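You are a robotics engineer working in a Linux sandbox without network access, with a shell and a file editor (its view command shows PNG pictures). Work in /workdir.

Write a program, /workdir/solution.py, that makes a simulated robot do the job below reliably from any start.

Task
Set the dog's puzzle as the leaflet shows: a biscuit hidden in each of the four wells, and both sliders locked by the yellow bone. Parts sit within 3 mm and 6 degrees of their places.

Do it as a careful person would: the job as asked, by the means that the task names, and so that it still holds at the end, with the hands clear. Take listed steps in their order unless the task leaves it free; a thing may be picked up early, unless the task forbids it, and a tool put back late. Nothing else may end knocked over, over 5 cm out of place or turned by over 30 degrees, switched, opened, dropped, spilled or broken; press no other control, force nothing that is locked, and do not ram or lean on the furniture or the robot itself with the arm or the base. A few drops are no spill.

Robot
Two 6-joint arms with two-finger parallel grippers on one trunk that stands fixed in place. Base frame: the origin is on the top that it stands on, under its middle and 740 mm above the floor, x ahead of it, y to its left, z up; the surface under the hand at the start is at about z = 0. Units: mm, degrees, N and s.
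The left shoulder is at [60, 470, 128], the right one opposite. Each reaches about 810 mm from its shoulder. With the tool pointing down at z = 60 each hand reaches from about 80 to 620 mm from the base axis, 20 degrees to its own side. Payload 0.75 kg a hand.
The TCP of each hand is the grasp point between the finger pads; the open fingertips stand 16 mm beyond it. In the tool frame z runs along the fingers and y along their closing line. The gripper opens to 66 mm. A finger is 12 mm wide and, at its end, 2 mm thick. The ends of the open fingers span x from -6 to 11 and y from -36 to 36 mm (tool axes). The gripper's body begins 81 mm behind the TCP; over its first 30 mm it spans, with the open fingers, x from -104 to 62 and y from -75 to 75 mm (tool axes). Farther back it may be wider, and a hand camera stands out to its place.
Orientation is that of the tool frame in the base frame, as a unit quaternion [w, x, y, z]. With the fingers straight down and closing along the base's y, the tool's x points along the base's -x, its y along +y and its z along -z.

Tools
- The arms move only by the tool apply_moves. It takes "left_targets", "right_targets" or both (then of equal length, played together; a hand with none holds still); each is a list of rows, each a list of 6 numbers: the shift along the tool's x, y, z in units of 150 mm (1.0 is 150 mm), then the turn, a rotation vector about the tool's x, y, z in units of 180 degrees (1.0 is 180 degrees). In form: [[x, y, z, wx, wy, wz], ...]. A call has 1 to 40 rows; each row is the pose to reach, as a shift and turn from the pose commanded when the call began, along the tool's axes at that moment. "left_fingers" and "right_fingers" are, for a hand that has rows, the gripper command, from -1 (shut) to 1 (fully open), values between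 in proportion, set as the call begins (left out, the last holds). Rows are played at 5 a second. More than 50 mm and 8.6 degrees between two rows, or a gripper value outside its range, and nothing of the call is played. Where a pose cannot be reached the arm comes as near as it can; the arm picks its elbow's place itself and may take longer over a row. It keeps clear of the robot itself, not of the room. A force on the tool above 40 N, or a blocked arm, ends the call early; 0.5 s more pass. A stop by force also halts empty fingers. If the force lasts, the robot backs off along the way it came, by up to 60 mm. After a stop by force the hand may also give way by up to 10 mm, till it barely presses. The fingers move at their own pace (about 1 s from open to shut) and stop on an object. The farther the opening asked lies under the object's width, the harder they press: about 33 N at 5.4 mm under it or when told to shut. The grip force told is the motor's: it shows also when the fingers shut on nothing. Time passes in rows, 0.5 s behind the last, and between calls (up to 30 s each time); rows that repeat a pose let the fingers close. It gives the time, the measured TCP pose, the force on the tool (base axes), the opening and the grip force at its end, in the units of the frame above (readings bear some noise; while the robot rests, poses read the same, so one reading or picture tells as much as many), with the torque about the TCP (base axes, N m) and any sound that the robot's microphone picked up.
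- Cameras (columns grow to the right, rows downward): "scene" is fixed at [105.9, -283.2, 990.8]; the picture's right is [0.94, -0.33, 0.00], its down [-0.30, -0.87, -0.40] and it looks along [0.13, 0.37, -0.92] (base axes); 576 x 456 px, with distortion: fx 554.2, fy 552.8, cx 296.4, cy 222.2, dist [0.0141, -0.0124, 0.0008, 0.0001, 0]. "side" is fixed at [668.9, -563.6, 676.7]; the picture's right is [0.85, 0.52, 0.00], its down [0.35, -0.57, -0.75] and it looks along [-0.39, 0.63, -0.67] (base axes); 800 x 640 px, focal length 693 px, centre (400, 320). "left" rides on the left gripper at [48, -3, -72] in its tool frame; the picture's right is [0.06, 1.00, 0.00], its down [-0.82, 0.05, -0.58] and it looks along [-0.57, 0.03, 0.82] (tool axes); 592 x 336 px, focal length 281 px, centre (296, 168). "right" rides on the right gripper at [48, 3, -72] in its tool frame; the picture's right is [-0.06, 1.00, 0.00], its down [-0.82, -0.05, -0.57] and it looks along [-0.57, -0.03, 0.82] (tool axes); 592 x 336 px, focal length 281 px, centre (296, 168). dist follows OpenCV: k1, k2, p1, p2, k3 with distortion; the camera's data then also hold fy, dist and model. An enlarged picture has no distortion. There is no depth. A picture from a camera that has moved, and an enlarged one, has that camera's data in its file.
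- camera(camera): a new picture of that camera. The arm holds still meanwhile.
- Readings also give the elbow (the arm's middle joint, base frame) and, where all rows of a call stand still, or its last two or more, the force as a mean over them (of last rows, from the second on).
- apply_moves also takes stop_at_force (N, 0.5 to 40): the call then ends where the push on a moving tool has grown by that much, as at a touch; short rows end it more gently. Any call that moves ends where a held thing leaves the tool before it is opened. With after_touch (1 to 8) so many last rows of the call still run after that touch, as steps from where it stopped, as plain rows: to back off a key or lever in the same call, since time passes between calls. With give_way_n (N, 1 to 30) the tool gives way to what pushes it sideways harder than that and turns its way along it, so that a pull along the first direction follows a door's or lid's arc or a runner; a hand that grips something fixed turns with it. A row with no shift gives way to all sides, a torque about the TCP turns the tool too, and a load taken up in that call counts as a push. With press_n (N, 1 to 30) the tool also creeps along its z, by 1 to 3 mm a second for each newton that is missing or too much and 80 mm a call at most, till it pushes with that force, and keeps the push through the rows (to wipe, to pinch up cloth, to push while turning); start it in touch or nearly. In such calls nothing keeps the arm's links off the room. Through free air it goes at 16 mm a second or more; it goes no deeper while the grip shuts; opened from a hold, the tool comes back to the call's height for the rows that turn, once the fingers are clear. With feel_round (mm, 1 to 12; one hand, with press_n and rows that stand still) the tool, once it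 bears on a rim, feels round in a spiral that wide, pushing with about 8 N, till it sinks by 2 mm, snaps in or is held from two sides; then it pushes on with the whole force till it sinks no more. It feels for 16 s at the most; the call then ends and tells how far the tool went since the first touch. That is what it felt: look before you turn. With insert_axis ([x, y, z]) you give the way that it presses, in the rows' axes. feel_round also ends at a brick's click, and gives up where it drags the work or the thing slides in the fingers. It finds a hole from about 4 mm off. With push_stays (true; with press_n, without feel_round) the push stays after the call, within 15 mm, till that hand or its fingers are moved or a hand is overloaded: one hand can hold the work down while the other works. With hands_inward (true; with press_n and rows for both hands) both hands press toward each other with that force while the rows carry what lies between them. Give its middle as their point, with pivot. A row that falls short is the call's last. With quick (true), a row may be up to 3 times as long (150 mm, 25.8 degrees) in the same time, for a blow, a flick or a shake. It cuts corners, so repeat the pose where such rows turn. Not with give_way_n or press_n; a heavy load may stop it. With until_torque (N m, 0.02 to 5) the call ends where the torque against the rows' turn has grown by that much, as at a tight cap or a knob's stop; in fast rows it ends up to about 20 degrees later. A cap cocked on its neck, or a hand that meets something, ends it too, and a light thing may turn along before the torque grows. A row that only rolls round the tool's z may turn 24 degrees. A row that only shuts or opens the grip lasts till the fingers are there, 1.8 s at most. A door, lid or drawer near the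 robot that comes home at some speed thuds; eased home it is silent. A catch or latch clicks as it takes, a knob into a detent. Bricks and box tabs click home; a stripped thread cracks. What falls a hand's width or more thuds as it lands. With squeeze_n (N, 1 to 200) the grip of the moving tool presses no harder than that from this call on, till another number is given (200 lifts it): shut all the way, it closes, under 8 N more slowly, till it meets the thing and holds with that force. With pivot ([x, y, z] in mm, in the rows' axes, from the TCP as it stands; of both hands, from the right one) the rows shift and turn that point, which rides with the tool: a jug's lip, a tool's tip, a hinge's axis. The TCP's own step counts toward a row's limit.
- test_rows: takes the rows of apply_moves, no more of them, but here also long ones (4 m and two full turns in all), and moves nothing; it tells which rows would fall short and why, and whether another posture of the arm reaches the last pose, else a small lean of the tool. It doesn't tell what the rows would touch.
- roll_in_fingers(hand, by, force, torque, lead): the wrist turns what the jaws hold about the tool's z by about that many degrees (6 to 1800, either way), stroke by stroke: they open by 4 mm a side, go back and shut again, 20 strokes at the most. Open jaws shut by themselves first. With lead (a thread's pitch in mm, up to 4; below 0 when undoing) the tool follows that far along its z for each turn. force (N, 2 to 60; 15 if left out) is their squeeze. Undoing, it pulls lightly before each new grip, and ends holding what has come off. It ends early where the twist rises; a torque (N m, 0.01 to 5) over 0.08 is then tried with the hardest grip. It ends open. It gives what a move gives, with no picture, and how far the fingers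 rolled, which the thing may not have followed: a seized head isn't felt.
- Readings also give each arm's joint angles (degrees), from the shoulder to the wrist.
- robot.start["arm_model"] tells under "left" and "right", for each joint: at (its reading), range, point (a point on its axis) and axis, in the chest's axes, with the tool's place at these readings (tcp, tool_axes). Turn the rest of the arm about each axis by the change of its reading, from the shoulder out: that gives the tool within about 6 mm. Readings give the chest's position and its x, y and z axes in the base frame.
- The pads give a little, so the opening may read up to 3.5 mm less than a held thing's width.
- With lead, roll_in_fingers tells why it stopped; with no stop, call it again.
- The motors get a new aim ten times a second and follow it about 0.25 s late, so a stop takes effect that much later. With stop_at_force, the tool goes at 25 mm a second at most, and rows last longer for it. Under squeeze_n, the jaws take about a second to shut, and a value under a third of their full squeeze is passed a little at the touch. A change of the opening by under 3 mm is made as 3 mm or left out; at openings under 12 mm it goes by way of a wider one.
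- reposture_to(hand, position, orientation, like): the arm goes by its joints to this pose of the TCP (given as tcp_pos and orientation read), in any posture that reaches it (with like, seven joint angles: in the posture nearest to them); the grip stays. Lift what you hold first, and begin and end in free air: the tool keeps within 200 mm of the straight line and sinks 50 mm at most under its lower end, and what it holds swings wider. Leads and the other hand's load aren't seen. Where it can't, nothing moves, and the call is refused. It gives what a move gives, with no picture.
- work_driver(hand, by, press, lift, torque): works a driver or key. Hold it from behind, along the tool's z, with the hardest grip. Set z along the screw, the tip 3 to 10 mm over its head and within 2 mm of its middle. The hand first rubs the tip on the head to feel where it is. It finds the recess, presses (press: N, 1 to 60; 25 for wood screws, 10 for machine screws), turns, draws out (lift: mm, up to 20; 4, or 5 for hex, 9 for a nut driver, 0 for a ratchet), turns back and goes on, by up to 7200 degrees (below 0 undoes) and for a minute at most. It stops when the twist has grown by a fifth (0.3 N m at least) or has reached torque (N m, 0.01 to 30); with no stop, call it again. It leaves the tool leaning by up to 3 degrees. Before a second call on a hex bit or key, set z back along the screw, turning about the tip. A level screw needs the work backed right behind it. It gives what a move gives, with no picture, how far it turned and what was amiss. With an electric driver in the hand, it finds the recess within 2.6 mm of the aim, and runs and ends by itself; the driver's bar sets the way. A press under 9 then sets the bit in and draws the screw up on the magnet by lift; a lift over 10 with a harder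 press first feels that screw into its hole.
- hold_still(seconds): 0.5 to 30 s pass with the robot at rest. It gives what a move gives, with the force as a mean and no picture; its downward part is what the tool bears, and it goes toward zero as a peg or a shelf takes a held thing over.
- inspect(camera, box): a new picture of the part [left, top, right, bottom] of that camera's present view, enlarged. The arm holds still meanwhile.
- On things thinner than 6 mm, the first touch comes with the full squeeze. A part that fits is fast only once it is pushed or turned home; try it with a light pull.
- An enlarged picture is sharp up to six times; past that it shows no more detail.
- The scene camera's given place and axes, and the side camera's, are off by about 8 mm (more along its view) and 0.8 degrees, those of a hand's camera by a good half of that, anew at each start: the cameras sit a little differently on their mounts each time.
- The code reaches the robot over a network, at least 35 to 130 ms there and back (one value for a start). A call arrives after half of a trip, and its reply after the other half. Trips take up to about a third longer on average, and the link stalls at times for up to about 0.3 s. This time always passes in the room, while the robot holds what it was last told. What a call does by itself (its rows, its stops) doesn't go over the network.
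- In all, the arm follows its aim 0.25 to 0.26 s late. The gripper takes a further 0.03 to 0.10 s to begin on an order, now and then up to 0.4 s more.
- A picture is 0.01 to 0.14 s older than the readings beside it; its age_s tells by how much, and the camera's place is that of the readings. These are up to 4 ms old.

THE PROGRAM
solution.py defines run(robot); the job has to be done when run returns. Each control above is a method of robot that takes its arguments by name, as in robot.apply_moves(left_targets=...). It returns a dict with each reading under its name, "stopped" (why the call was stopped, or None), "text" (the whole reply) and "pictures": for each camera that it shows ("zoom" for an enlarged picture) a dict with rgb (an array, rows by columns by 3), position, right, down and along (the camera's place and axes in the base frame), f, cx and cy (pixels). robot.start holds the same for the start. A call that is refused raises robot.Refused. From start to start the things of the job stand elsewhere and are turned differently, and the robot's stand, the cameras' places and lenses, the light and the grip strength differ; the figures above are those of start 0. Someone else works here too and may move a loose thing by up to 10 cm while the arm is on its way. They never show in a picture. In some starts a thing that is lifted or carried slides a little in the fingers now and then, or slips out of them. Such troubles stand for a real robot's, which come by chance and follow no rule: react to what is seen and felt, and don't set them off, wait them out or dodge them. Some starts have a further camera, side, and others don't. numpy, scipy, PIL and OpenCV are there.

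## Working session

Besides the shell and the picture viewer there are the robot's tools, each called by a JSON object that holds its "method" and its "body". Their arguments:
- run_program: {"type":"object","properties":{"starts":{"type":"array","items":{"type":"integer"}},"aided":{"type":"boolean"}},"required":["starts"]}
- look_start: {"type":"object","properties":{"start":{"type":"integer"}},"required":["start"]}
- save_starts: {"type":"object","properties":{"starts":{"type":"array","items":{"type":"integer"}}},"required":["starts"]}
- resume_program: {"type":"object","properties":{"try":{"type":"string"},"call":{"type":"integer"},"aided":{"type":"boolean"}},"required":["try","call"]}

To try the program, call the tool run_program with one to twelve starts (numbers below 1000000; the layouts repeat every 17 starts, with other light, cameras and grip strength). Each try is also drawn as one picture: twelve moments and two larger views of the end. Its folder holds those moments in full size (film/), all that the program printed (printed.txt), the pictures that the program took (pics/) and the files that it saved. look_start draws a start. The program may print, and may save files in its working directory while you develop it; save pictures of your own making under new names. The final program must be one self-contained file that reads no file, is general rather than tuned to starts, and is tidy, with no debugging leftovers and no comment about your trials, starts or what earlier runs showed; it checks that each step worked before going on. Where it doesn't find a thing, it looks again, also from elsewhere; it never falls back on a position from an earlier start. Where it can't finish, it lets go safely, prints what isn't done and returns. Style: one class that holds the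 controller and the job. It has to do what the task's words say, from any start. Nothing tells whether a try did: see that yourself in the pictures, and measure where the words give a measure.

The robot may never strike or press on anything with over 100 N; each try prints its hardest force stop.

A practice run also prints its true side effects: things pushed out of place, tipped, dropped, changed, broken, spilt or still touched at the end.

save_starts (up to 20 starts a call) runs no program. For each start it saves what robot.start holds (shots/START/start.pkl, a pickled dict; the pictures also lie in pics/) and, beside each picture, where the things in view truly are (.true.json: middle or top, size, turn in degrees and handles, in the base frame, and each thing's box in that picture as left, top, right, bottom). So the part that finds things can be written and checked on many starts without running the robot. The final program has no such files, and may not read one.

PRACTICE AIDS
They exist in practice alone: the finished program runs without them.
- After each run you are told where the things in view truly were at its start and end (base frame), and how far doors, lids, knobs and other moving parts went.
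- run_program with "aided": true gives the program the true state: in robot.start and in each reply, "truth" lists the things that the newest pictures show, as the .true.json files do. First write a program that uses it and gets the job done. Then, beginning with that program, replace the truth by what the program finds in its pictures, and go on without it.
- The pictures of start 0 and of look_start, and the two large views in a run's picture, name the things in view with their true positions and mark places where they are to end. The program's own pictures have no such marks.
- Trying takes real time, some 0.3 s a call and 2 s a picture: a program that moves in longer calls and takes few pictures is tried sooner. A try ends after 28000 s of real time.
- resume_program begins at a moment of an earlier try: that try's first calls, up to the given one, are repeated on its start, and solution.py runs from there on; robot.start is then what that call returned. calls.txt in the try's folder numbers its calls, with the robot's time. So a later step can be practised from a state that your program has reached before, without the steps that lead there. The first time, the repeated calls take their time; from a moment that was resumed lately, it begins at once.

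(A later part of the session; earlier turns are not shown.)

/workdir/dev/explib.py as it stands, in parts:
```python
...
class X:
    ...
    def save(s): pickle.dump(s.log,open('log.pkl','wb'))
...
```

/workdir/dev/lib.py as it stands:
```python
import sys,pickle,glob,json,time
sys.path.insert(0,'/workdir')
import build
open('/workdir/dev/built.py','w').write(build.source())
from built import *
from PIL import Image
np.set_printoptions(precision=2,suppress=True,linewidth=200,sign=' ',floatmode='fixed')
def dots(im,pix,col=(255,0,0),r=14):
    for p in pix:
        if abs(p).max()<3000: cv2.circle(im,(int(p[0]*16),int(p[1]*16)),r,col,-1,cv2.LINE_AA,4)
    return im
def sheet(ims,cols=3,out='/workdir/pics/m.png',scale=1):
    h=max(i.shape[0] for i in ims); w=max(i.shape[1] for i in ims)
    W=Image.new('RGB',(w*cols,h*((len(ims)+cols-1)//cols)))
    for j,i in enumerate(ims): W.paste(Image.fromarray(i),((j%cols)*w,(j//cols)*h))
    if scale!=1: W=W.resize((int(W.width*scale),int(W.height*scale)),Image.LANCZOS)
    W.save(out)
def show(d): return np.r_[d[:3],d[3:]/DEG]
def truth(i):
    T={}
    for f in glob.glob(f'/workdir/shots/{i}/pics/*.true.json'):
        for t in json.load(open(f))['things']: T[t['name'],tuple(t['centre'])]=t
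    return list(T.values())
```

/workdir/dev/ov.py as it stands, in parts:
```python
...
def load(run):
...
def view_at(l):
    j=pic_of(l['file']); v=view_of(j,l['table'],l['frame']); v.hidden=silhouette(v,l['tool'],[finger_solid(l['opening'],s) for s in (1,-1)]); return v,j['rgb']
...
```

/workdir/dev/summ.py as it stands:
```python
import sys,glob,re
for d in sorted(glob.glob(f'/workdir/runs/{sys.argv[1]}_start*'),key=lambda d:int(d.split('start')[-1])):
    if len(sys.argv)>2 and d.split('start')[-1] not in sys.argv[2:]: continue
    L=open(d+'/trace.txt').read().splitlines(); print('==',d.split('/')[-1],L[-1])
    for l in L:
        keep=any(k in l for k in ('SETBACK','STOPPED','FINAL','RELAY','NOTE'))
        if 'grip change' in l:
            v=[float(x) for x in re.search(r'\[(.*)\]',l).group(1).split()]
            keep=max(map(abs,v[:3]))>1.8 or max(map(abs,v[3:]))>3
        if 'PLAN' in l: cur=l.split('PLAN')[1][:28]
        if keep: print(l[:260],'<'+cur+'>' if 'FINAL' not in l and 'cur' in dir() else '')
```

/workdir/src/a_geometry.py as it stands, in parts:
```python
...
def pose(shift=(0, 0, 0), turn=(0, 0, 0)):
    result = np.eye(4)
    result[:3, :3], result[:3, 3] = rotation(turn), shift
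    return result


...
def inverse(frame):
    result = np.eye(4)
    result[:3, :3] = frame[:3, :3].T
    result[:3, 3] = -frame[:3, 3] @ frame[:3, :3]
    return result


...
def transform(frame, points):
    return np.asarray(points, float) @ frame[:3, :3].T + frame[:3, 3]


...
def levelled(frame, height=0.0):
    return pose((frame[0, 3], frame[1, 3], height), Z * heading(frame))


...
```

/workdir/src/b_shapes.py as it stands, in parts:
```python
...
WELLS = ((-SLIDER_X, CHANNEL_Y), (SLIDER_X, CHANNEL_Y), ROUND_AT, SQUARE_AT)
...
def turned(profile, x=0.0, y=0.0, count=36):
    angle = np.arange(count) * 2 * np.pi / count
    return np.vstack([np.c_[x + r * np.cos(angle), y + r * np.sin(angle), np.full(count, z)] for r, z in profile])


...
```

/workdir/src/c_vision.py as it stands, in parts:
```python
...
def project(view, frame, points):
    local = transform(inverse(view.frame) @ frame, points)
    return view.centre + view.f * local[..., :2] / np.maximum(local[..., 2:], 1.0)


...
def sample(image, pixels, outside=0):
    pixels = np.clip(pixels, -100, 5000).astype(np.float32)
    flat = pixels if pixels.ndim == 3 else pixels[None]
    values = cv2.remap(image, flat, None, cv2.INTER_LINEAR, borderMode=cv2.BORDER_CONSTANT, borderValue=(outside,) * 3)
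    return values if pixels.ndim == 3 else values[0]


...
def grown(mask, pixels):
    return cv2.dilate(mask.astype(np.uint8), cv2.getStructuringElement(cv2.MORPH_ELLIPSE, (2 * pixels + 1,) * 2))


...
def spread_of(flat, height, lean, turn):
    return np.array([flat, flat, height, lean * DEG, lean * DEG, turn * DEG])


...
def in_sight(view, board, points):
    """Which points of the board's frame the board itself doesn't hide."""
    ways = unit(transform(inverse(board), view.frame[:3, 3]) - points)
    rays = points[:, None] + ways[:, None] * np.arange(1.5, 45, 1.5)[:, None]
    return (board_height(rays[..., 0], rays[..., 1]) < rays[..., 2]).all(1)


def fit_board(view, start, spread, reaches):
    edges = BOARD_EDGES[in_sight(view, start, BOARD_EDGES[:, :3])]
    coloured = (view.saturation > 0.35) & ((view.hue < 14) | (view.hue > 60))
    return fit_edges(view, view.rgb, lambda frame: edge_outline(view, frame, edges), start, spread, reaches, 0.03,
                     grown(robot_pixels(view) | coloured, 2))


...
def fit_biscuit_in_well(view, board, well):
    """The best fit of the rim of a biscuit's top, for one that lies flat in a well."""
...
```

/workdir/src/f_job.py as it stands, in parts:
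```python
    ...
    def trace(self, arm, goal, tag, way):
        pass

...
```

```bash
cd /workdir && python3 dev/summ.py 019 | sed 's/ <.*//' | grep -v "FINAL\|grip change\|neither\|NOTE search\|centre" | cut -c1-150 | awk '/^==/{n=0} {n++; if(n<17) print}'
```

```text
== 019_start0  202  347.9 END cpu 68
   8   11.4 NOTE mount share 0.77 
  49   88.8 NOTE DROP biscuit [-19.7 -68.1 96.2]
  52   91.1 SETBACK in check_grip : the biscuit has slipped out 
  62  110.5 NOTE stray biscuit None true 
  65  114.6 NOTE stray biscuit ('[399.1 -13.0 48.5]', 'tilt 74 share 0.75 match 0.70 hug 0.49') true [-37.6 -104.4 -11.4] tilt 0 yaw -0
  74  129.7 NOTE stray biscuit None true 
  77  134.0 NOTE stray biscuit ('[397.9 -11.8 40.0]', 'tilt 26 share 0.67 match 0.73 hug 0.61') true [-36.3 -103.3 -2.8] tilt 0 yaw -0
  80  141.1 SETBACK in pick : the biscuit is no longer where it was 
  89  155.8 NOTE stray biscuit None true 
  92  159.9 NOTE stray biscuit ('[403.5 -11.6 48.2]', 'tilt 83 share 0.73 match 0.71 hug 0.50') true [-36.8 -108.7 -11.0] tilt 0 yaw -0
 101  175.5 NOTE stray biscuit None true 
 104  180.0 NOTE stray biscuit None true 
 107  184.6 NOTE stray biscuit None true 
 110  189.0 NOTE stray biscuit None true 
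 114  198.8 NOTE stray biscuit None true 
== 019_start1  834 1168.1 END cpu 116
  46   85.2 NOTE DROP biscuit [-73.2 4.0 63.9]
  49   87.5 SETBACK in check_grip : the biscuit has slipped out 
  59  102.3 NOTE stray biscuit None true 
  62  106.4 NOTE stray biscuit None true 
  65  110.4 NOTE stray biscuit None true 
  68  114.2 NOTE stray biscuit None true 
  71  118.1 NOTE stray biscuit None true 
  74  121.8 NOTE stray biscuit None true 
  77  125.0 NOTE stray biscuit None true 
  80  128.6 NOTE stray biscuit None true 
  83  132.1 NOTE stray biscuit None true 
  86  136.3 NOTE stray biscuit None true 
  89  139.9 NOTE stray biscuit None true 
  92  143.9 NOTE stray biscuit None true 
  95  147.1 NOTE stray biscuit None true 
== 019_start2  640  880.5 END cpu 65
  43   82.9 NOTE DROP biscuit [53.9 56.5 83.7]
  46   85.3 SETBACK in check_grip : the biscuit has slipped out 
 283  387.0 NOTE DROP slider [-4.6 -33.1 59.2]
 286  389.2 SETBACK in check_grip : the slider has slipped out 
 296  404.0 NOTE stray slider ('[356.6 42.8 27.9]', 'tilt 6 share 0.91 match 0.97 hug 0.93') true [0.1 -2.2 2.3] tilt 0 yaw 0
 429  585.9 NOTE DROP bone [13.4 -182.5 71.7]
 432  588.5 SETBACK in check_grip : the bone has slipped out 
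 487  665.7 NOTE DROP round cover [-141.1 118.1 78.5]
 490  667.9 SETBACK in check_grip : the round cover has slipped out 
 552  746.7 NOTE DROP square cover [40.3 18.3 96.2]
 555  748.8 SETBACK in check_grip : the square cover has slipped out 
 565  763.1 NOTE stray square cover ('[299.7 -25.5 37.6]', 'tilt 16 share 0.90 match 0.97 hug 0.99') true [4.1 3.6 0.2] tilt 17 yaw -1
 574  777.3 NOTE stray square cover ('[299.7 -25.7 37.6]', 'tilt 16 share 0.89 match 0.97 hug 0.99') true [4.1 3.4 0.4] tilt 17 yaw -1
 583  791.0 NOTE stray square cover ('[299.4 -25.9 37.4]', 'tilt 16 share 0.89 match 0.97 hug 0.99') true [4.0 3.2 0.6] tilt 17 yaw -1
 592  804.8 NOTE stray square cover ('[299.8 -25.7 37.8]', 'tilt 16 share 0.90 match 0.97 hug 0.99') true [4.1 3.4 0.4] tilt 17 yaw -1
== 019_start3  570  919.9 END cpu 134
   8   11.2 NOTE mount share 0.75
  49   85.2 NOTE DROP biscuit [1.7 -38.9 76.3]
  52   87.3 SETBACK in check_grip : the biscuit has slipped out 
  62  103.6 NOTE stray biscuit None true 
  65  107.4 NOTE stray biscuit None true 
  68  111.2 NOTE stray biscuit None true 
  71  115.4 NOTE stray biscuit None true 
  74  119.1 NOTE stray biscuit None true 
  77  123.2 NOTE stray biscuit None true 
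  80  127.0 NOTE stray biscuit None true 
  83  132.9 NOTE stray biscuit None true 
  87  143.4 NOTE stray biscuit None true 
  90  147.1 NOTE stray biscuit None true 
  93  150.8 NOTE stray biscuit None true 
  96  154.5 NOTE stray biscuit None true 
== 019_start4  361  503.6 END cpu 44
  48   84.6 NOTE DROP biscuit [9.9 0.5 67.5]
  51   86.7 SETBACK in check_grip : the biscuit has slipped out 
  61  102.2 NOTE stray biscuit None true 
  64  105.8 NOTE stray biscuit None true 
  67  109.5 NOTE stray biscuit None true 
 148  213.9 SETBACK in inspect : the biscuit under the second slider does not lie in its place 
 157  228.9 NOTE stray biscuit None true 
 160  232.7 NOTE stray biscuit None true 
 163  236.4 NOTE stray biscuit None true 
 191  275.0 SETBACK in inspect : the biscuit under the second slider does not lie in its place 
 200  290.1 NOTE stray biscuit None true 
 203  293.5 NOTE stray biscuit None true 
 206  297.2 NOTE stray biscuit None true 
 209  301.0 NOTE stray biscuit None true 
 212  304.5 NOTE stray biscuit None true 
== 019_start5  350  537.3 END cpu 52
  44   79.4 NOTE DROP biscuit [61.7 -154.3 79.8]
  47   81.6 SETBACK in check_grip : the biscuit has slipped out 
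  82  125.9 SETBACK in pick : the biscuit is not where it was 
 192  270.5 SETBACK in pick : the biscuit is no longer where it was 
 206  291.6 SETBACK in pick : the biscuit is no longer where it was 
 214  309.9 SETBACK in pick : the biscuit is not where it was 
 221  328.5 SETBACK in pick : the biscuit is not where it was 
 234  351.5 SETBACK in pick : the biscuit is no longer where it was 
 242  368.5 SETBACK in pick : the biscuit is not where it was 
 249  380.6 SETBACK in pick : the biscuit is not where it was 
 256  395.1 SETBACK in pick : the biscuit is not where it was 
 295  451.1 SETBACK in inspect : the biscuit under the round cover does not lie in its place 
 304  466.3 NOTE stray biscuit None true 
 307  469.7 NOTE stray biscuit None true 
 310  473.8 NOTE stray biscuit None true 
```

```bash
cd /workdir/dev && cat > t_well.py <<'E'
from ov import *
import re
rows=[]
for run in sorted(glob.glob('/workdir/runs/016_*'))+sorted(glob.glob('/workdir/runs/015_*')):
    run=run.split('/')[-1]; L,m=load(run)
    lines=open(f'/workdir/runs/{run}/trace.txt').read().splitlines()
    cs=[int(l.split()[0]) for l in lines if 'INSPECT bis' in l]
    first=[c for c in sorted(L) if c<28]
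    for c in first+cs:
        l=L[c]; v,im=view_at(l)
        b=fit_board(v,levelled(l['board']),spread_of(30,15,4,8) if c<28 else spread_of(8,1,.3,4),(22,20,14,9,6,4,2,2))
        if b.share<.85: continue
        b=b.pose
        for w in WELLS:
            full=any(np.hypot(*(p[:2,3]-w))<6 for n,p in l['placed'])
            f=fit_biscuit_in_well(v,b,pose((*w,9))); at=inverse(b)@f.pose
            pts=turned(((9,15.3),(6,15.3),(3,15.3)),count=10); ok=in_sight(v,b,transform(at,pts)); px=project(v,f.pose,pts)[ok]
            if len(px): px=px[sample(grown(v.hidden,3),px,1)==0]
            if len(px)<5 or f.count<8: continue
            rows.append([full,f.share,f.count,np.hypot(*(at[:2,3]-w)),*[np.median(sample(a,px)) for a in (v.hue,v.saturation,v.value)],len(px),int(run.split('start')[1]),c])
rows=np.array(rows); np.save('well.npy',rows)
for k,n in ((1,'full'),(0,'empty')):
    r=rows[rows[:,0]==k]; print(n,len(r)); print(np.percentile(r[:,1:8],[0,2,10,50,90,98,100],axis=0))
E
python3 t_well.py; python3 - <<'E'
import numpy as np, cv2
r=np.load('/workdir/dev/well.npy'); im=np.full((500,1000,3),255,np.uint8)
for x in r:
    c=(0,0,255) if x[0] else (255,0,0)
    cv2.circle(im,(int((x[4]-20)*25),int(500-(x[5]-.2)*800)),2 if x[1]<.72 else 4,c,1)
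    cv2.circle(im,(500+int(x[2]*12),int(500-x[1]*480)),3,c,1)
for h in range(20,40,2): cv2.putText(im,str(h),((h-20)*25,495),0,.4,(0,0,0))
for s in (.3,.4,.5,.6,.7): cv2.putText(im,str(s),(0,int(500-(s-.2)*800)),0,.4,(0,0,0))
cv2.imwrite('/workdir/pics/m.png',im)
E
```

```text
full 159
[[  0.66  10.00   0.08  25.76   0.42   0.57   5.00]
 [  0.72  13.00   0.22  26.15   0.52   0.69   5.00]
 [  0.85  18.00   0.50  26.42   0.53   0.88  15.80]
 [  0.95  35.00   1.43  27.06   0.55   1.18  30.00]
 [  1.00  40.00   3.10  28.63   0.59   1.35  30.00]
 [  1.00  40.00   4.45  29.47   0.62   1.42  30.00]
 [  1.00  40.00   4.95  30.12   0.65   1.60  30.00]]
empty 157
[[  0.20   8.00   0.29  26.47   0.23   0.36  11.00]
 [  0.20   8.00   1.05  27.45   0.26   0.54  15.00]
 [  0.24   8.00   1.88  29.70   0.35   0.60  27.00]
 [  0.37  11.00   4.30  32.00   0.47   0.82  30.00]
 [  0.57  16.00   5.95  33.06   0.51   1.05  30.00]
 [  0.67  21.88   6.70  34.07   0.53   1.47  30.00]
 [  0.81  25.00   7.28  34.42   0.57   1.59  30.00]]
```

View /workdir/pics/m.png

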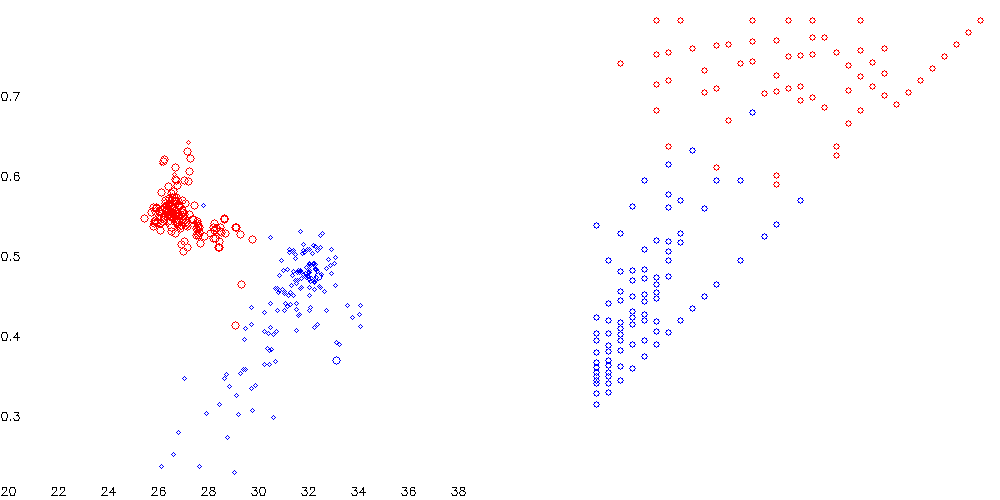

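```bash
cd /workdir && grep -n "row 25" runs/019_start4/trace.txt | head -1; awk '$1>=325' runs/019_start4/trace.txt | grep -v "fit \|boardfit" | cut -c1-170 | head -40; echo; awk '$1>=44 && $1<=260' runs/019_start5/trace.txt | grep "SURVEY\|PLAN\|SETB\|INSPECT" | cut -c1-220 | head -24; grep -h "mount share" runs/019*/trace.txt | awk '{printf $NF" "}'; grep -c sighting runs/019*/trace.txt
```

```text
276: 222  315.3 SETBACK in travel : a move was refused: row 25 steps farther than a row can; nothing moved 
 325  460.4       glide 6 miss [-0.2 2.3 -3.4] stretch 0.90
 327  462.7     settle True 2 calls miss [-0.4 -0.5 0.3] [0.2 0.3 -0.3]
 333  469.9     settle True 5 calls miss [0.3 -0.7 0.7] [-0.7 -0.3 0.2]
 334  471.6       glide 6 miss [0.3 -0.1 2.8] stretch 0.91
 335  472.8       glide 18 miss [0.2 0.3 0.7] stretch 0.92
 337  475.5       travel 20 miss [0.4 0.7 -1.5] low 90 stretch 0.91
 338  475.5     board True [-0.1 0.3 0.5 -0.0 -0.1 -0.0]
 338  475.5   INSPECT biscuit share 0.93 n 37 hug 0.00 afloat 0 [-0.0 -0.5 0.0 0.0 0.0 -0.0] true [0.5 -1.0 0.0] tilt 0 yaw 0
 338  475.5 NOTE centred to [-0.0 -0.5]
 338  475.5 PLAN biscuit right [-111 28] -> [52 46]  yaw 165 lean 0 cost 3.5
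 340  481.6       travel 36 miss [2.0 2.6 6.6] low 253 stretch 0.64
 340  481.6 SETBACK in travel : the right hand finds no free way 
 341  482.7 PLAN biscuit right [-111 28] -> [-52 46]  yaw 180 lean 0 cost 4.3
 342  483.8 SETBACK in travel : the right hand finds no free way 
 343  484.9 PLAN biscuit right [-111 28] -> [-52 46]  yaw 165 lean 0 cost 4.9
 344  486.0 SETBACK in travel : the right hand finds no free way 
 345  487.0 PLAN biscuit right [-111 28] -> [52 46]  yaw 30 lean 10 cost 5.1
 346  488.1 SETBACK in travel : the right hand finds no free way 
 347  489.2 PLAN biscuit right [-111 28] -> [52 46]  yaw 180 lean 0 cost 5.9
 348  490.3 SETBACK in travel : the right hand finds no free way 
 349  491.4 PLAN biscuit right [-111 28] -> [-52 46]  yaw 30 lean 10 cost 5.5
 350  492.5 SETBACK in travel : the right hand finds no free way 
 351  493.8 PLAN biscuit right [-111 28] -> [52 46]  yaw 165 lean 0 cost 4.1
 352  494.9 SETBACK in travel : the right hand finds no free way 
 353  496.0 PLAN biscuit right [-111 28] -> [-52 46]  yaw 165 lean 0 cost 5.1
 354  497.0 SETBACK in travel : the right hand finds no free way 
 355  498.1 PLAN biscuit right [-111 28] -> [-52 46]  yaw 165 lean 0 cost 4.6
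 356  499.2 SETBACK in travel : the right hand finds no free way 
 357  500.3 PLAN biscuit right [-111 28] -> [-52 46]  yaw 165 lean 0 cost 5.0
 358  501.3 SETBACK in travel : the right hand finds no free way 
 360  503.6       travel 36 miss [-0.7 -1.7 3.9] low 251 stretch 0.64
 361  503.6 BISC [0.5 -1.0 0.0] tilt 0 yaw 0 | [0.5 -1.0 0.0] tilt 0 yaw 0 | [63.0 -48.0 28.0] tilt 0 yaw 0 | [-41.0 -48.0 28.0] tilt 0 yaw 0
 361  503.6 FINAL sl[-71.5 189.0 -28.5] tilt 0 yaw -14 | sl[-182.5 189.0 -28.5] tilt 0 yaw -14 | bo[81.0 267.0 -29.0] tilt 0 yaw -28 | ro[23.0 135.0 -29.0] tilt 0 yaw 0 |
 361  503.6 END cpu 44

  47   81.6 SETBACK in check_grip : the biscuit has slipped out 
  52   87.3 SURVEY board [249.1 8.8 135.9] leaflet [569.0 30.0 -83.0 1.3] ['bi[242 221]', 'sl[299 -320]', 'bo[199 -232]', 'ro[481 -205]', 'bi[382 277]', 'bi[323 249]', 'sl[483 96]', 'sq[477 310]', 'bi[324 162]']
  52   87.3 PLAN biscuit left [382 277] -> [56 -40]  yaw 15 lean 0 cost 1.5
  79  122.8   INSPECT biscuit share 1.00 n 40 hug 0.00 afloat 0 [1.0 -3.1 -0.0 0.0 -0.0 -0.0] true [1.0 -3.0 0.0] tilt 0 yaw -0
  79  122.8 PLAN biscuit left [324 162] -> [52 46]  yaw 60 lean 0 cost 1.6
  82  125.9 SETBACK in pick : the biscuit is not where it was 
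  86  131.4 SURVEY board [249.1 8.9 135.9] leaflet [569.0 30.0 -83.0 1.3] ['bi[242 221]', 'sl[299 -320]', 'bo[199 -232]', 'ro[480 -205]', 'bi[323 249]', 'sl[483 96]', 'sq[477 310]', 'bi[323 162]']
  86  131.4 PLAN biscuit left [242 221] -> [52 46]  yaw 195 lean 0 cost 1.7
 116  169.6   INSPECT biscuit share 1.00 n 40 hug 0.00 afloat 0 [-1.2 1.5 0.0 0.0 -0.0 0.0] true [-1.5 1.1 0.0] tilt 0 yaw 0
 116  169.6 PLAN biscuit left [323 249] -> [-56 -40]  yaw 330 lean -10 cost 3.6
 145  206.5   INSPECT biscuit share 0.97 n 39 hug 0.00 afloat 0 [-2.6 0.7 0.0 0.0 -0.0 -0.0] true [-3.1 1.7 0.0] tilt 0 yaw -0
 166  235.1   INSPECT biscuit share 1.00 n 40 hug 0.00 afloat 0 [0.1 -1.0 -0.0 0.0 -0.0 0.0] true [0.3 -0.5 0.0] tilt 0 yaw -0
 184  259.1   INSPECT biscuit share 0.95 n 38 hug 0.00 afloat 0 [-0.1 0.0 -0.0 0.0 -0.0 -0.0] true [-0.3 -0.1 0.0] tilt 0 yaw -0
 184  259.1 PLAN biscuit left [314 150] -> [-52 46]  yaw 300 lean 20 cost 4.4
 192  270.5 SETBACK in pick : the biscuit is no longer where it was 
 197  277.1 SURVEY board [249.1 8.8 136.0] leaflet [569.0 30.0 -83.0 1.3] ['sl[299 -320]', 'bo[199 -232]', 'ro[480 -205]', 'sl[483 96]', 'sq[477 310]', 'bi[324 162]']
 197  277.1 PLAN biscuit left [324 162] -> [-52 46]  yaw 330 lean 20 cost 4.9
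 206  291.6 SETBACK in pick : the biscuit is no longer where it was 
 211  298.2 SURVEY board [249.1 8.9 135.9] leaflet [569.0 30.0 -83.0 1.3] ['sl[299 -320]', 'bo[199 -232]', 'ro[480 -205]', 'sl[483 96]', 'sq[477 310]', 'bi[323 162]']
 211  298.2 PLAN biscuit left [323 162] -> [-52 46]  yaw 210 lean 20 cost 5.3
 214  309.9 SETBACK in pick : the biscuit is not where it was 
 218  317.6 SURVEY board [249.1 8.7 136.0] leaflet [569.0 30.0 -83.0 1.3] ['sl[299 -320]', 'bo[199 -232]', 'ro[480 -205]', 'sl[483 96]', 'sq[478 310]', 'bi[324 162]']
 218  317.6 PLAN biscuit left [324 162] -> [-52 46]  yaw 210 lean 20 cost 5.0
 221  328.5 SETBACK in pick : the biscuit is not where it was 
1.00 0.77 1.00 0.98 1.00 0.99 1.00 0.96 0.75 1.00 1.00 0.97 1.00 0.98 runs/019_start0/trace.txt:6
runs/019_start1/trace.txt:6
runs/019_start2/trace.txt:6
runs/019_start3/trace.txt:6
runs/019_start4/trace.txt:6
runs/019_start5/trace.txt:6
```

```bash
cd /workdir && ls && wc -l src/*.py dev/*.py && cat build.py && cat src/a_geometry.py
```

```text
build.py
dev
mont.py
pics
runs
shots
show_starts.py
solution.py
src
src_v1
src_v2
src_v3
start0
   105 src/a_geometry.py
   153 src/b_shapes.py
   379 src/c_vision.py
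   170 src/d_arm.py
   407 src/e_control.py
   485 src/f_job.py
    13 dev/an1.py
    22 dev/an2.py
    31 dev/an3.py
    15 dev/an4.py
    34 dev/an5.py
    15 dev/an6.py
    13 dev/an7.py
  1699 dev/built.py
    19 dev/colors.py
    16 dev/crop.py
    12 dev/crop2.py
    11 dev/crop3.py
    95 dev/debug.py
    27 dev/exp_drag.py
    16 dev/exp_drop.py
    52 dev/explib.py
    48 dev/fingfit.py
   137 dev/geomfit.py
    27 dev/kin.py
    23 dev/lib.py
    32 dev/ov.py
    73 dev/partfit.py
    19 dev/rect.py
    11 dev/summ.py
    29 dev/t_bis.py
    12 dev/t_bis2.py
    18 dev/t_board005.py
    15 dev/t_hold.py
    21 dev/t_hue.py
    20 dev/t_hue2.py
    25 dev/t_insp.py
    13 dev/t_kin.py
    11 dev/t_leaf0.py
     9 dev/t_mount.py
     9 dev/t_mount2.py
    10 dev/t_mount3.py
    24 dev/t_pick.py
    15 dev/t_seat.py
     4 dev/t_stub.py
    22 dev/t_survey.py
    23 dev/t_well.py
  4439 total
import glob,sys
def source(extra=()):
    return ''.join(open(f).read() for f in sorted(glob.glob('/workdir/src/*.py')))+''.join('\n\n'+open(f).read() for f in extra)
if __name__=='__main__':
    s=source(sys.argv[1:]); compile(s,'solution.py','exec'); open('/workdir/solution.py','w').write(s); print(len(s.splitlines()),'lines')
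"""Sets the dog's puzzle: four biscuits, two sliders, the bone and both covers.

Poses are 4 x 4 matrices, lengths are in mm and angles in radians.
"""
from contextlib import suppress
from dataclasses import make_dataclass
from itertools import chain
from types import SimpleNamespace as Record

import cv2
import numpy as np

DEG = np.pi / 180
X, Y, Z = np.eye(3)


# ---------------------------------------------------------------- poses

def rotation(vector):
    return cv2.Rodrigues(np.asarray(vector, float))[0]


def rotation_vector(matrix):
    skew = np.array([matrix[2, 1] - matrix[1, 2], matrix[0, 2] - matrix[2, 0], matrix[1, 0] - matrix[0, 1]]) / 2
    sine, cosine = np.linalg.norm(skew), (matrix[0, 0] + matrix[1, 1] + matrix[2, 2] - 1) / 2
    if sine < 1e-4:
        return skew if cosine > 0 else cv2.Rodrigues(np.array(matrix[:3, :3]))[0].ravel()
    return skew * np.arctan2(sine, cosine) / sine


def pose(shift=(0, 0, 0), turn=(0, 0, 0)):
    result = np.eye(4)
    result[:3, :3], result[:3, 3] = rotation(turn), shift
    return result


def pose_of_axes(position, axes):
    u, _, v = np.linalg.svd(np.array(axes, float).T)
    result = pose(position)
    result[:3, :3] = u @ v
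    return result


def pose_of_quaternion(position, quaternion):
    vector = np.array(quaternion[1:], float)
    sine = max(np.linalg.norm(vector), 1e-9)
    return pose(position, vector / sine * 2 * np.arctan2(sine, quaternion[0]))


def quaternion_of(frame):
    turn = rotation_vector(frame)
    half = np.linalg.norm(turn) / 2
    return np.r_[np.cos(half), np.sin(half) * unit(turn)]


def inverse(frame):
    result = np.eye(4)
    result[:3, :3] = frame[:3, :3].T
    result[:3, 3] = -frame[:3, 3] @ frame[:3, :3]
    return result


def difference(start, end):
    """Shift and turn from one pose to another, in the axes of the first."""
    step = inverse(start) @ end
    return np.r_[step[:3, 3], rotation_vector(step)]


def blend(start, end, share):
    step = difference(start, end) * share
    return start @ pose(step[:3], step[3:])


def transform(frame, points):
    return np.asarray(points, float) @ frame[:3, :3].T + frame[:3, 3]


def raised(frame, height):
    return pose(Z * height) @ frame


def heading(frame):
    return np.arctan2(frame[1, 0] - frame[0, 1], frame[0, 0] + frame[1, 1])


def tilt(frame):
    return np.arccos(np.clip(frame[2, 2], -1, 1))


def levelled(frame, height=0.0):
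    return pose((frame[0, 3], frame[1, 3], height), Z * heading(frame))


def wrapped(angle, period=2 * np.pi):
    return (angle + period / 2) % period - period / 2


def unit(vectors):
    return vectors / np.maximum(np.linalg.norm(vectors, axis=-1, keepdims=True), 1e-9)


def grid(*axes):
    return np.stack(np.meshgrid(*axes, indexing='ij'), -1).reshape(-1, len(axes)).astype(float)
```

```bash
cd /workdir && cat src/b_shapes.py
```

```text
# ---------------------------------------------------------------- shapes
# The board's x runs along its channel, its y from the channel toward the paw print.

RAIL_TOP, BOARD_TOP, FLOOR, WELL_FLOOR = 42.0, 37.0, 29.0, 9.0
CHANNEL_Y, CHANNEL_END, SLIDER_X = -40.0, 82.5, 55.5
ROUND_AT, SQUARE_AT = (-52.0, 46.0), (52.0, 46.0)
WELLS = ((-SLIDER_X, CHANNEL_Y), (SLIDER_X, CHANNEL_Y), ROUND_AT, SQUARE_AT)
WELL_RADIUS = 17.0
FINGERTIP = 16.0


def board_height(x, y):
    """Height of the bare board over points of its own frame; 0 beside it."""
    along, across = abs(x), abs(y - CHANNEL_Y)
    height = BOARD_TOP * (np.hypot(np.maximum(along - 88.5, 0), np.maximum(abs(y) - 75.5, 0)) < 16.5)
    height[(along < CHANNEL_END) & (across < 26)] = FLOOR
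    height[np.hypot(x - ROUND_AT[0], y - ROUND_AT[1]) < 26] = FLOOR
    height[np.maximum(abs(x - SQUARE_AT[0]), abs(y - SQUARE_AT[1])) < 24] = FLOOR
    height[np.minimum(np.hypot(along - SLIDER_X, across),
                      np.hypot(along - SQUARE_AT[0], y - SQUARE_AT[1])) < WELL_RADIUS] = WELL_FLOOR
    height[(along > 29.2) & (along < 89.8) & (across > 20.3) & (across < 35.7)] = RAIL_TOP
    return height


def line_edge(start, end, bright, spacing=3.0, polar=1):
    """Rows of point, tangent, way to the brighter side, and whether that side is sure."""
    start, end = np.array(start, float), np.array(end, float)
    count = max(2, int(np.linalg.norm(end - start) / spacing))
    share = 0.04 + 0.92 * (np.arange(count)[:, None] + 0.5) / count
    return np.c_[start + (end - start) * share, np.tile(np.r_[unit(end - start), bright, polar], (count, 1))]


def oval_edge(centre, a, b, count, outward=1, polar=1, first=0.0, span=2 * np.pi):
    angle = first + span * (np.arange(count) + 0.5) / count
    cos, sin, zero = np.cos(angle), np.sin(angle), np.zeros(count)
    return np.c_[np.c_[a * cos, b * sin, zero] + centre, unit(np.c_[-a * sin, b * cos, zero]),
                 outward * unit(np.c_[b * cos, a * sin, zero]), zero + polar]


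def board_edges():
    top, paw, rail = BOARD_TOP, BOARD_TOP + 0.4, RAIL_TOP - 0.2
    sx, sy = SQUARE_AT
    edges = [oval_edge((*ROUND_AT, top), 25.9, 25.9, 60), oval_edge((0, 40.2, paw), 7.5, 6.6, 18)]
    edges += [oval_edge((*well, FLOOR), WELL_RADIUS, WELL_RADIUS, 36) for well in WELLS]
    for s in (1, -1):
        edges += [line_edge((-88.5, 92 * s, top), (88.5, 92 * s, top), -s * Y, 4),
                  line_edge((105 * s, -75.5, top), (105 * s, 75.5, top), -s * X, 4),
                  line_edge((-29, CHANNEL_Y + 26 * s, top), (29, CHANNEL_Y + 26 * s, top), s * Y, 2),
                  line_edge((CHANNEL_END * s, -60, top), (CHANNEL_END * s, -20, top), s * X),
                  line_edge((sx - 24, sy + 24 * s, top), (sx + 24, sy + 24 * s, top), s * Y, 2.5),
                  line_edge((sx + 24 * s, sy - 24, top), (sx + 24 * s, sy + 24, top), s * X, 2.5),
                  oval_edge((11.05 * s, 47.7, paw), 3, 3.85, 10), oval_edge((3.95 * s, 55.25, paw), 3, 3.85, 10)]
        for t in (1, -1):
            inner, outer = CHANNEL_Y + 20.2 * t, CHANNEL_Y + 35.8 * t
            edges += [oval_edge((88.5 * s, 75.5 * t, top), 16.5, 16.5, 5, -1, 1, np.arctan2(t, s) - np.pi / 4, np.pi / 2),
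                      line_edge((29.2 * s, inner, rail), (89.8 * s, inner, rail), t * Y, 4, 0),
                      line_edge((29.2 * s, outer, rail), (89.8 * s, outer, rail), t * Y, 4, 0),
                      line_edge((29.2 * s, inner, rail), (29.2 * s, outer, rail), -s * X, 4, 0),
                      line_edge((89.8 * s, inner, rail), (89.8 * s, outer, rail), s * X, 4, 0)]
            edges += [oval_edge((x * s, CHANNEL_Y + 31 * t, RAIL_TOP + 0.3), 2.85, 2.85, 8, 1, 0) for x in (38, 81)]
    return np.vstack(edges)


def finger_edges(opening):
    """The outline of both fingers as the hand's camera sees it, in the tool frame."""
    edges = []
    for s in (1, -1):
        near, far = np.array([7.7, s * opening / 2, FINGERTIP]), np.array([-2.25, s * opening / 2, FINGERTIP])
        back = near + 1.6 * s * Y
        edges += [line_edge(near, far, -s * Y, 1), line_edge(near, back, X + Z, 1),
                  line_edge(back, back + 22 * np.array([0.192, 0.463 * s, -1]), X + s * Y, 1),
                  line_edge(far, far + 50 * np.array([-0.36, 0.1 * s, -1]), -s * Y, 2)]
    return np.vstack(edges)


def finger_solid(opening, side):
    """Corners of a hull round one finger, in the tool frame."""
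    corners = [(7.7 + 0.192 * h, y, FINGERTIP - h) for h in (0, 66) for y in (0.1 * h, 1.6 + 0.463 * h)]
    corners += [(-2.3 - 0.36 * h, y, FINGERTIP - h) for h in (0, 66) for y in (0.1 * h, 1.6 + 0.463 * h)]
    return (np.array(corners) + Y * opening / 2) * (1, side, 1)


def block(half_x, half_y, low, high, bevel):
    corners = grid((1, -1), (1, -1), (1, -1))[:, None]
    ways = np.array([X, Y, Z, unit(X + Y), unit(X + Z), unit(Y + Z)])
    half = np.array([half_x, half_y, (high - low) / 2])
    return (corners * (half - bevel + bevel * ways)).reshape(-1, 3) + Z * (low + high) / 2


def turned(profile, x=0.0, y=0.0, count=36):
    angle = np.arange(count) * 2 * np.pi / count
    return np.vstack([np.c_[x + r * np.cos(angle), y + r * np.sin(angle), np.full(count, z)] for r, z in profile])


def knob(foot):
    head = ((8.7, 14.6), (10, 15.1), (10.5, 16.4), (10.5, 20.2), (10, 21.4), (8.7, 21.9))
    return [turned(((9, foot), (9, foot + 16)), count=24), turned([(r, foot + z) for r, z in head], count=24)]


def bone_solids():
    posts = [turned(((6.2, 14), (6.2, 32), (4.1, 34)), x, y, 16) for x, y in grid((19, -19), (5.25, -5.25))]
    return [block(28, 25, 0, 14, 1.3), block(16, 6, 14, 34, 2.2)] + posts


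# solids: convex pieces; posts: (radius, height) of cylinders round it; period: the turn that looks the same (0: any);
# tips, hold: heights of the fingertips and of the pads' touch in the grip;
# hue, palest: its range of hues and least saturation; tint: the mix of colours that shows it best.
BISCUIT = Record(name='biscuit', count=4, height=15.5, radius=13.5, period=0, tips=5.5, hold=8.5, squeeze=6,
                 solids=[turned(((11.6, 0), (12.8, 1.3), (13.35, 5.5), (13.35, 9.8), (12.8, 14), (11.6, 15.3)))],
                 posts=((13.5, 16),), hue=(17, 35), palest=0.3, tint=(1, 0, -1))
SLIDER = Record(name='slider', count=2, height=35, radius=36, period=np.pi, tips=20, hold=30, squeeze=200,
                solids=[block(26, 25, 0, 6.9, 1), block(26, 17.9, 6.9, 12.9, 1)] + knob(13),
                posts=((35, 13), (11, 35)), hue=(195, 240), palest=0.2, tint=(-1, 0, 1))
BONE = Record(name='bone', count=1, height=34, radius=37.5, period=np.pi, tips=20, hold=26, squeeze=200,
              solids=bone_solids(), posts=((36, 14), (26, 34)), hue=(37, 62), palest=0.3, tint=(0, 1, -1))
ROUND_COVER = Record(name='round cover', count=1, height=52, radius=25, period=0, tips=37, hold=47, squeeze=200,
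                     solids=[turned(((25, 0), (25, 11.7), (16.2, 29.8)), count=48)] + knob(29.8),
                     posts=((25, 20), (20, 30), (11, 52)), hue=(-14, 11), palest=0.22, tint=(1, -1, 0))
SQUARE_COVER = Record(name='square cover', count=1, height=40, radius=32.5, period=np.pi / 2, tips=25, hold=35, squeeze=200,
                      solids=[block(23, 23, 0, 17.9, 1.2)] + knob(17.9),
                      posts=((31, 18), (11, 40)), hue=(90, 155), palest=0.14, tint=(-1, 1, 0))
KINDS = (BISCUIT, SLIDER, BONE, ROUND_COVER, SQUARE_COVER)
BOARD_EDGES = board_edges()
Part = make_dataclass('Part', ['kind', 'pose'], eq=False)
Place = make_dataclass('Place', ['kind', 'name', 'rest', 'entry', 'part', 'nudges'], eq=False)

# The leaflet's frame lies in the middle of its lower edge, with y pointing to its back.
LEAFLET_HALF, LEAFLET_DEPTH, LEAFLET_TOP = 210.0, 193.0, np.array([0.0, 148.0, 263.0])
LEAFLET_SOLID = np.array([X * s * LEAFLET_HALF + corner for s in (1, -1)
                          for corner in (0 * Y, LEAFLET_TOP, Y * LEAFLET_DEPTH)])
BOARD_SOLID = np.vstack([turned(((16.5, 0), (16.5, BOARD_TOP)), x, y, 16) for x, y in grid((88.5, -88.5), (75.5, -75.5))])


def leaflet_places():
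    """The places in the board's frame, in the leaflet's order; a part is put in at entry and ends at rest."""
    def place(kind, name, rest, entry=None):
        return Place(kind, name, pose(rest), pose(entry or rest), None, 0)

    gap = (0, CHANNEL_Y, FLOOR)
    names = ('first slider', 'second slider', 'round cover', 'square cover')
    return [*(place(BISCUIT, f'biscuit under the {name}', (*at, WELL_FLOOR), (*at, FLOOR + 2))
              for name, at in zip(names, WELLS)),
            *(place(SLIDER, name, (*at, FLOOR), gap) for name, at in zip(names[:2], WELLS)),
            place(BONE, 'bone', gap),
            place(ROUND_COVER, names[2], (*ROUND_AT, FLOOR)),
            place(SQUARE_COVER, names[3], (*SQUARE_AT, FLOOR))]


def thickness(kind, yaw):
    """What the fingers span when they take a part at this yaw of the hand; None where they get no hold."""
    if kind is not BONE:
        return 26.5 if kind is BISCUIT else 21.0
    return 12.0 if abs(np.sin(yaw)) < 0.01 else 50.4 if abs(np.cos(yaw)) < 0.01 else None
```

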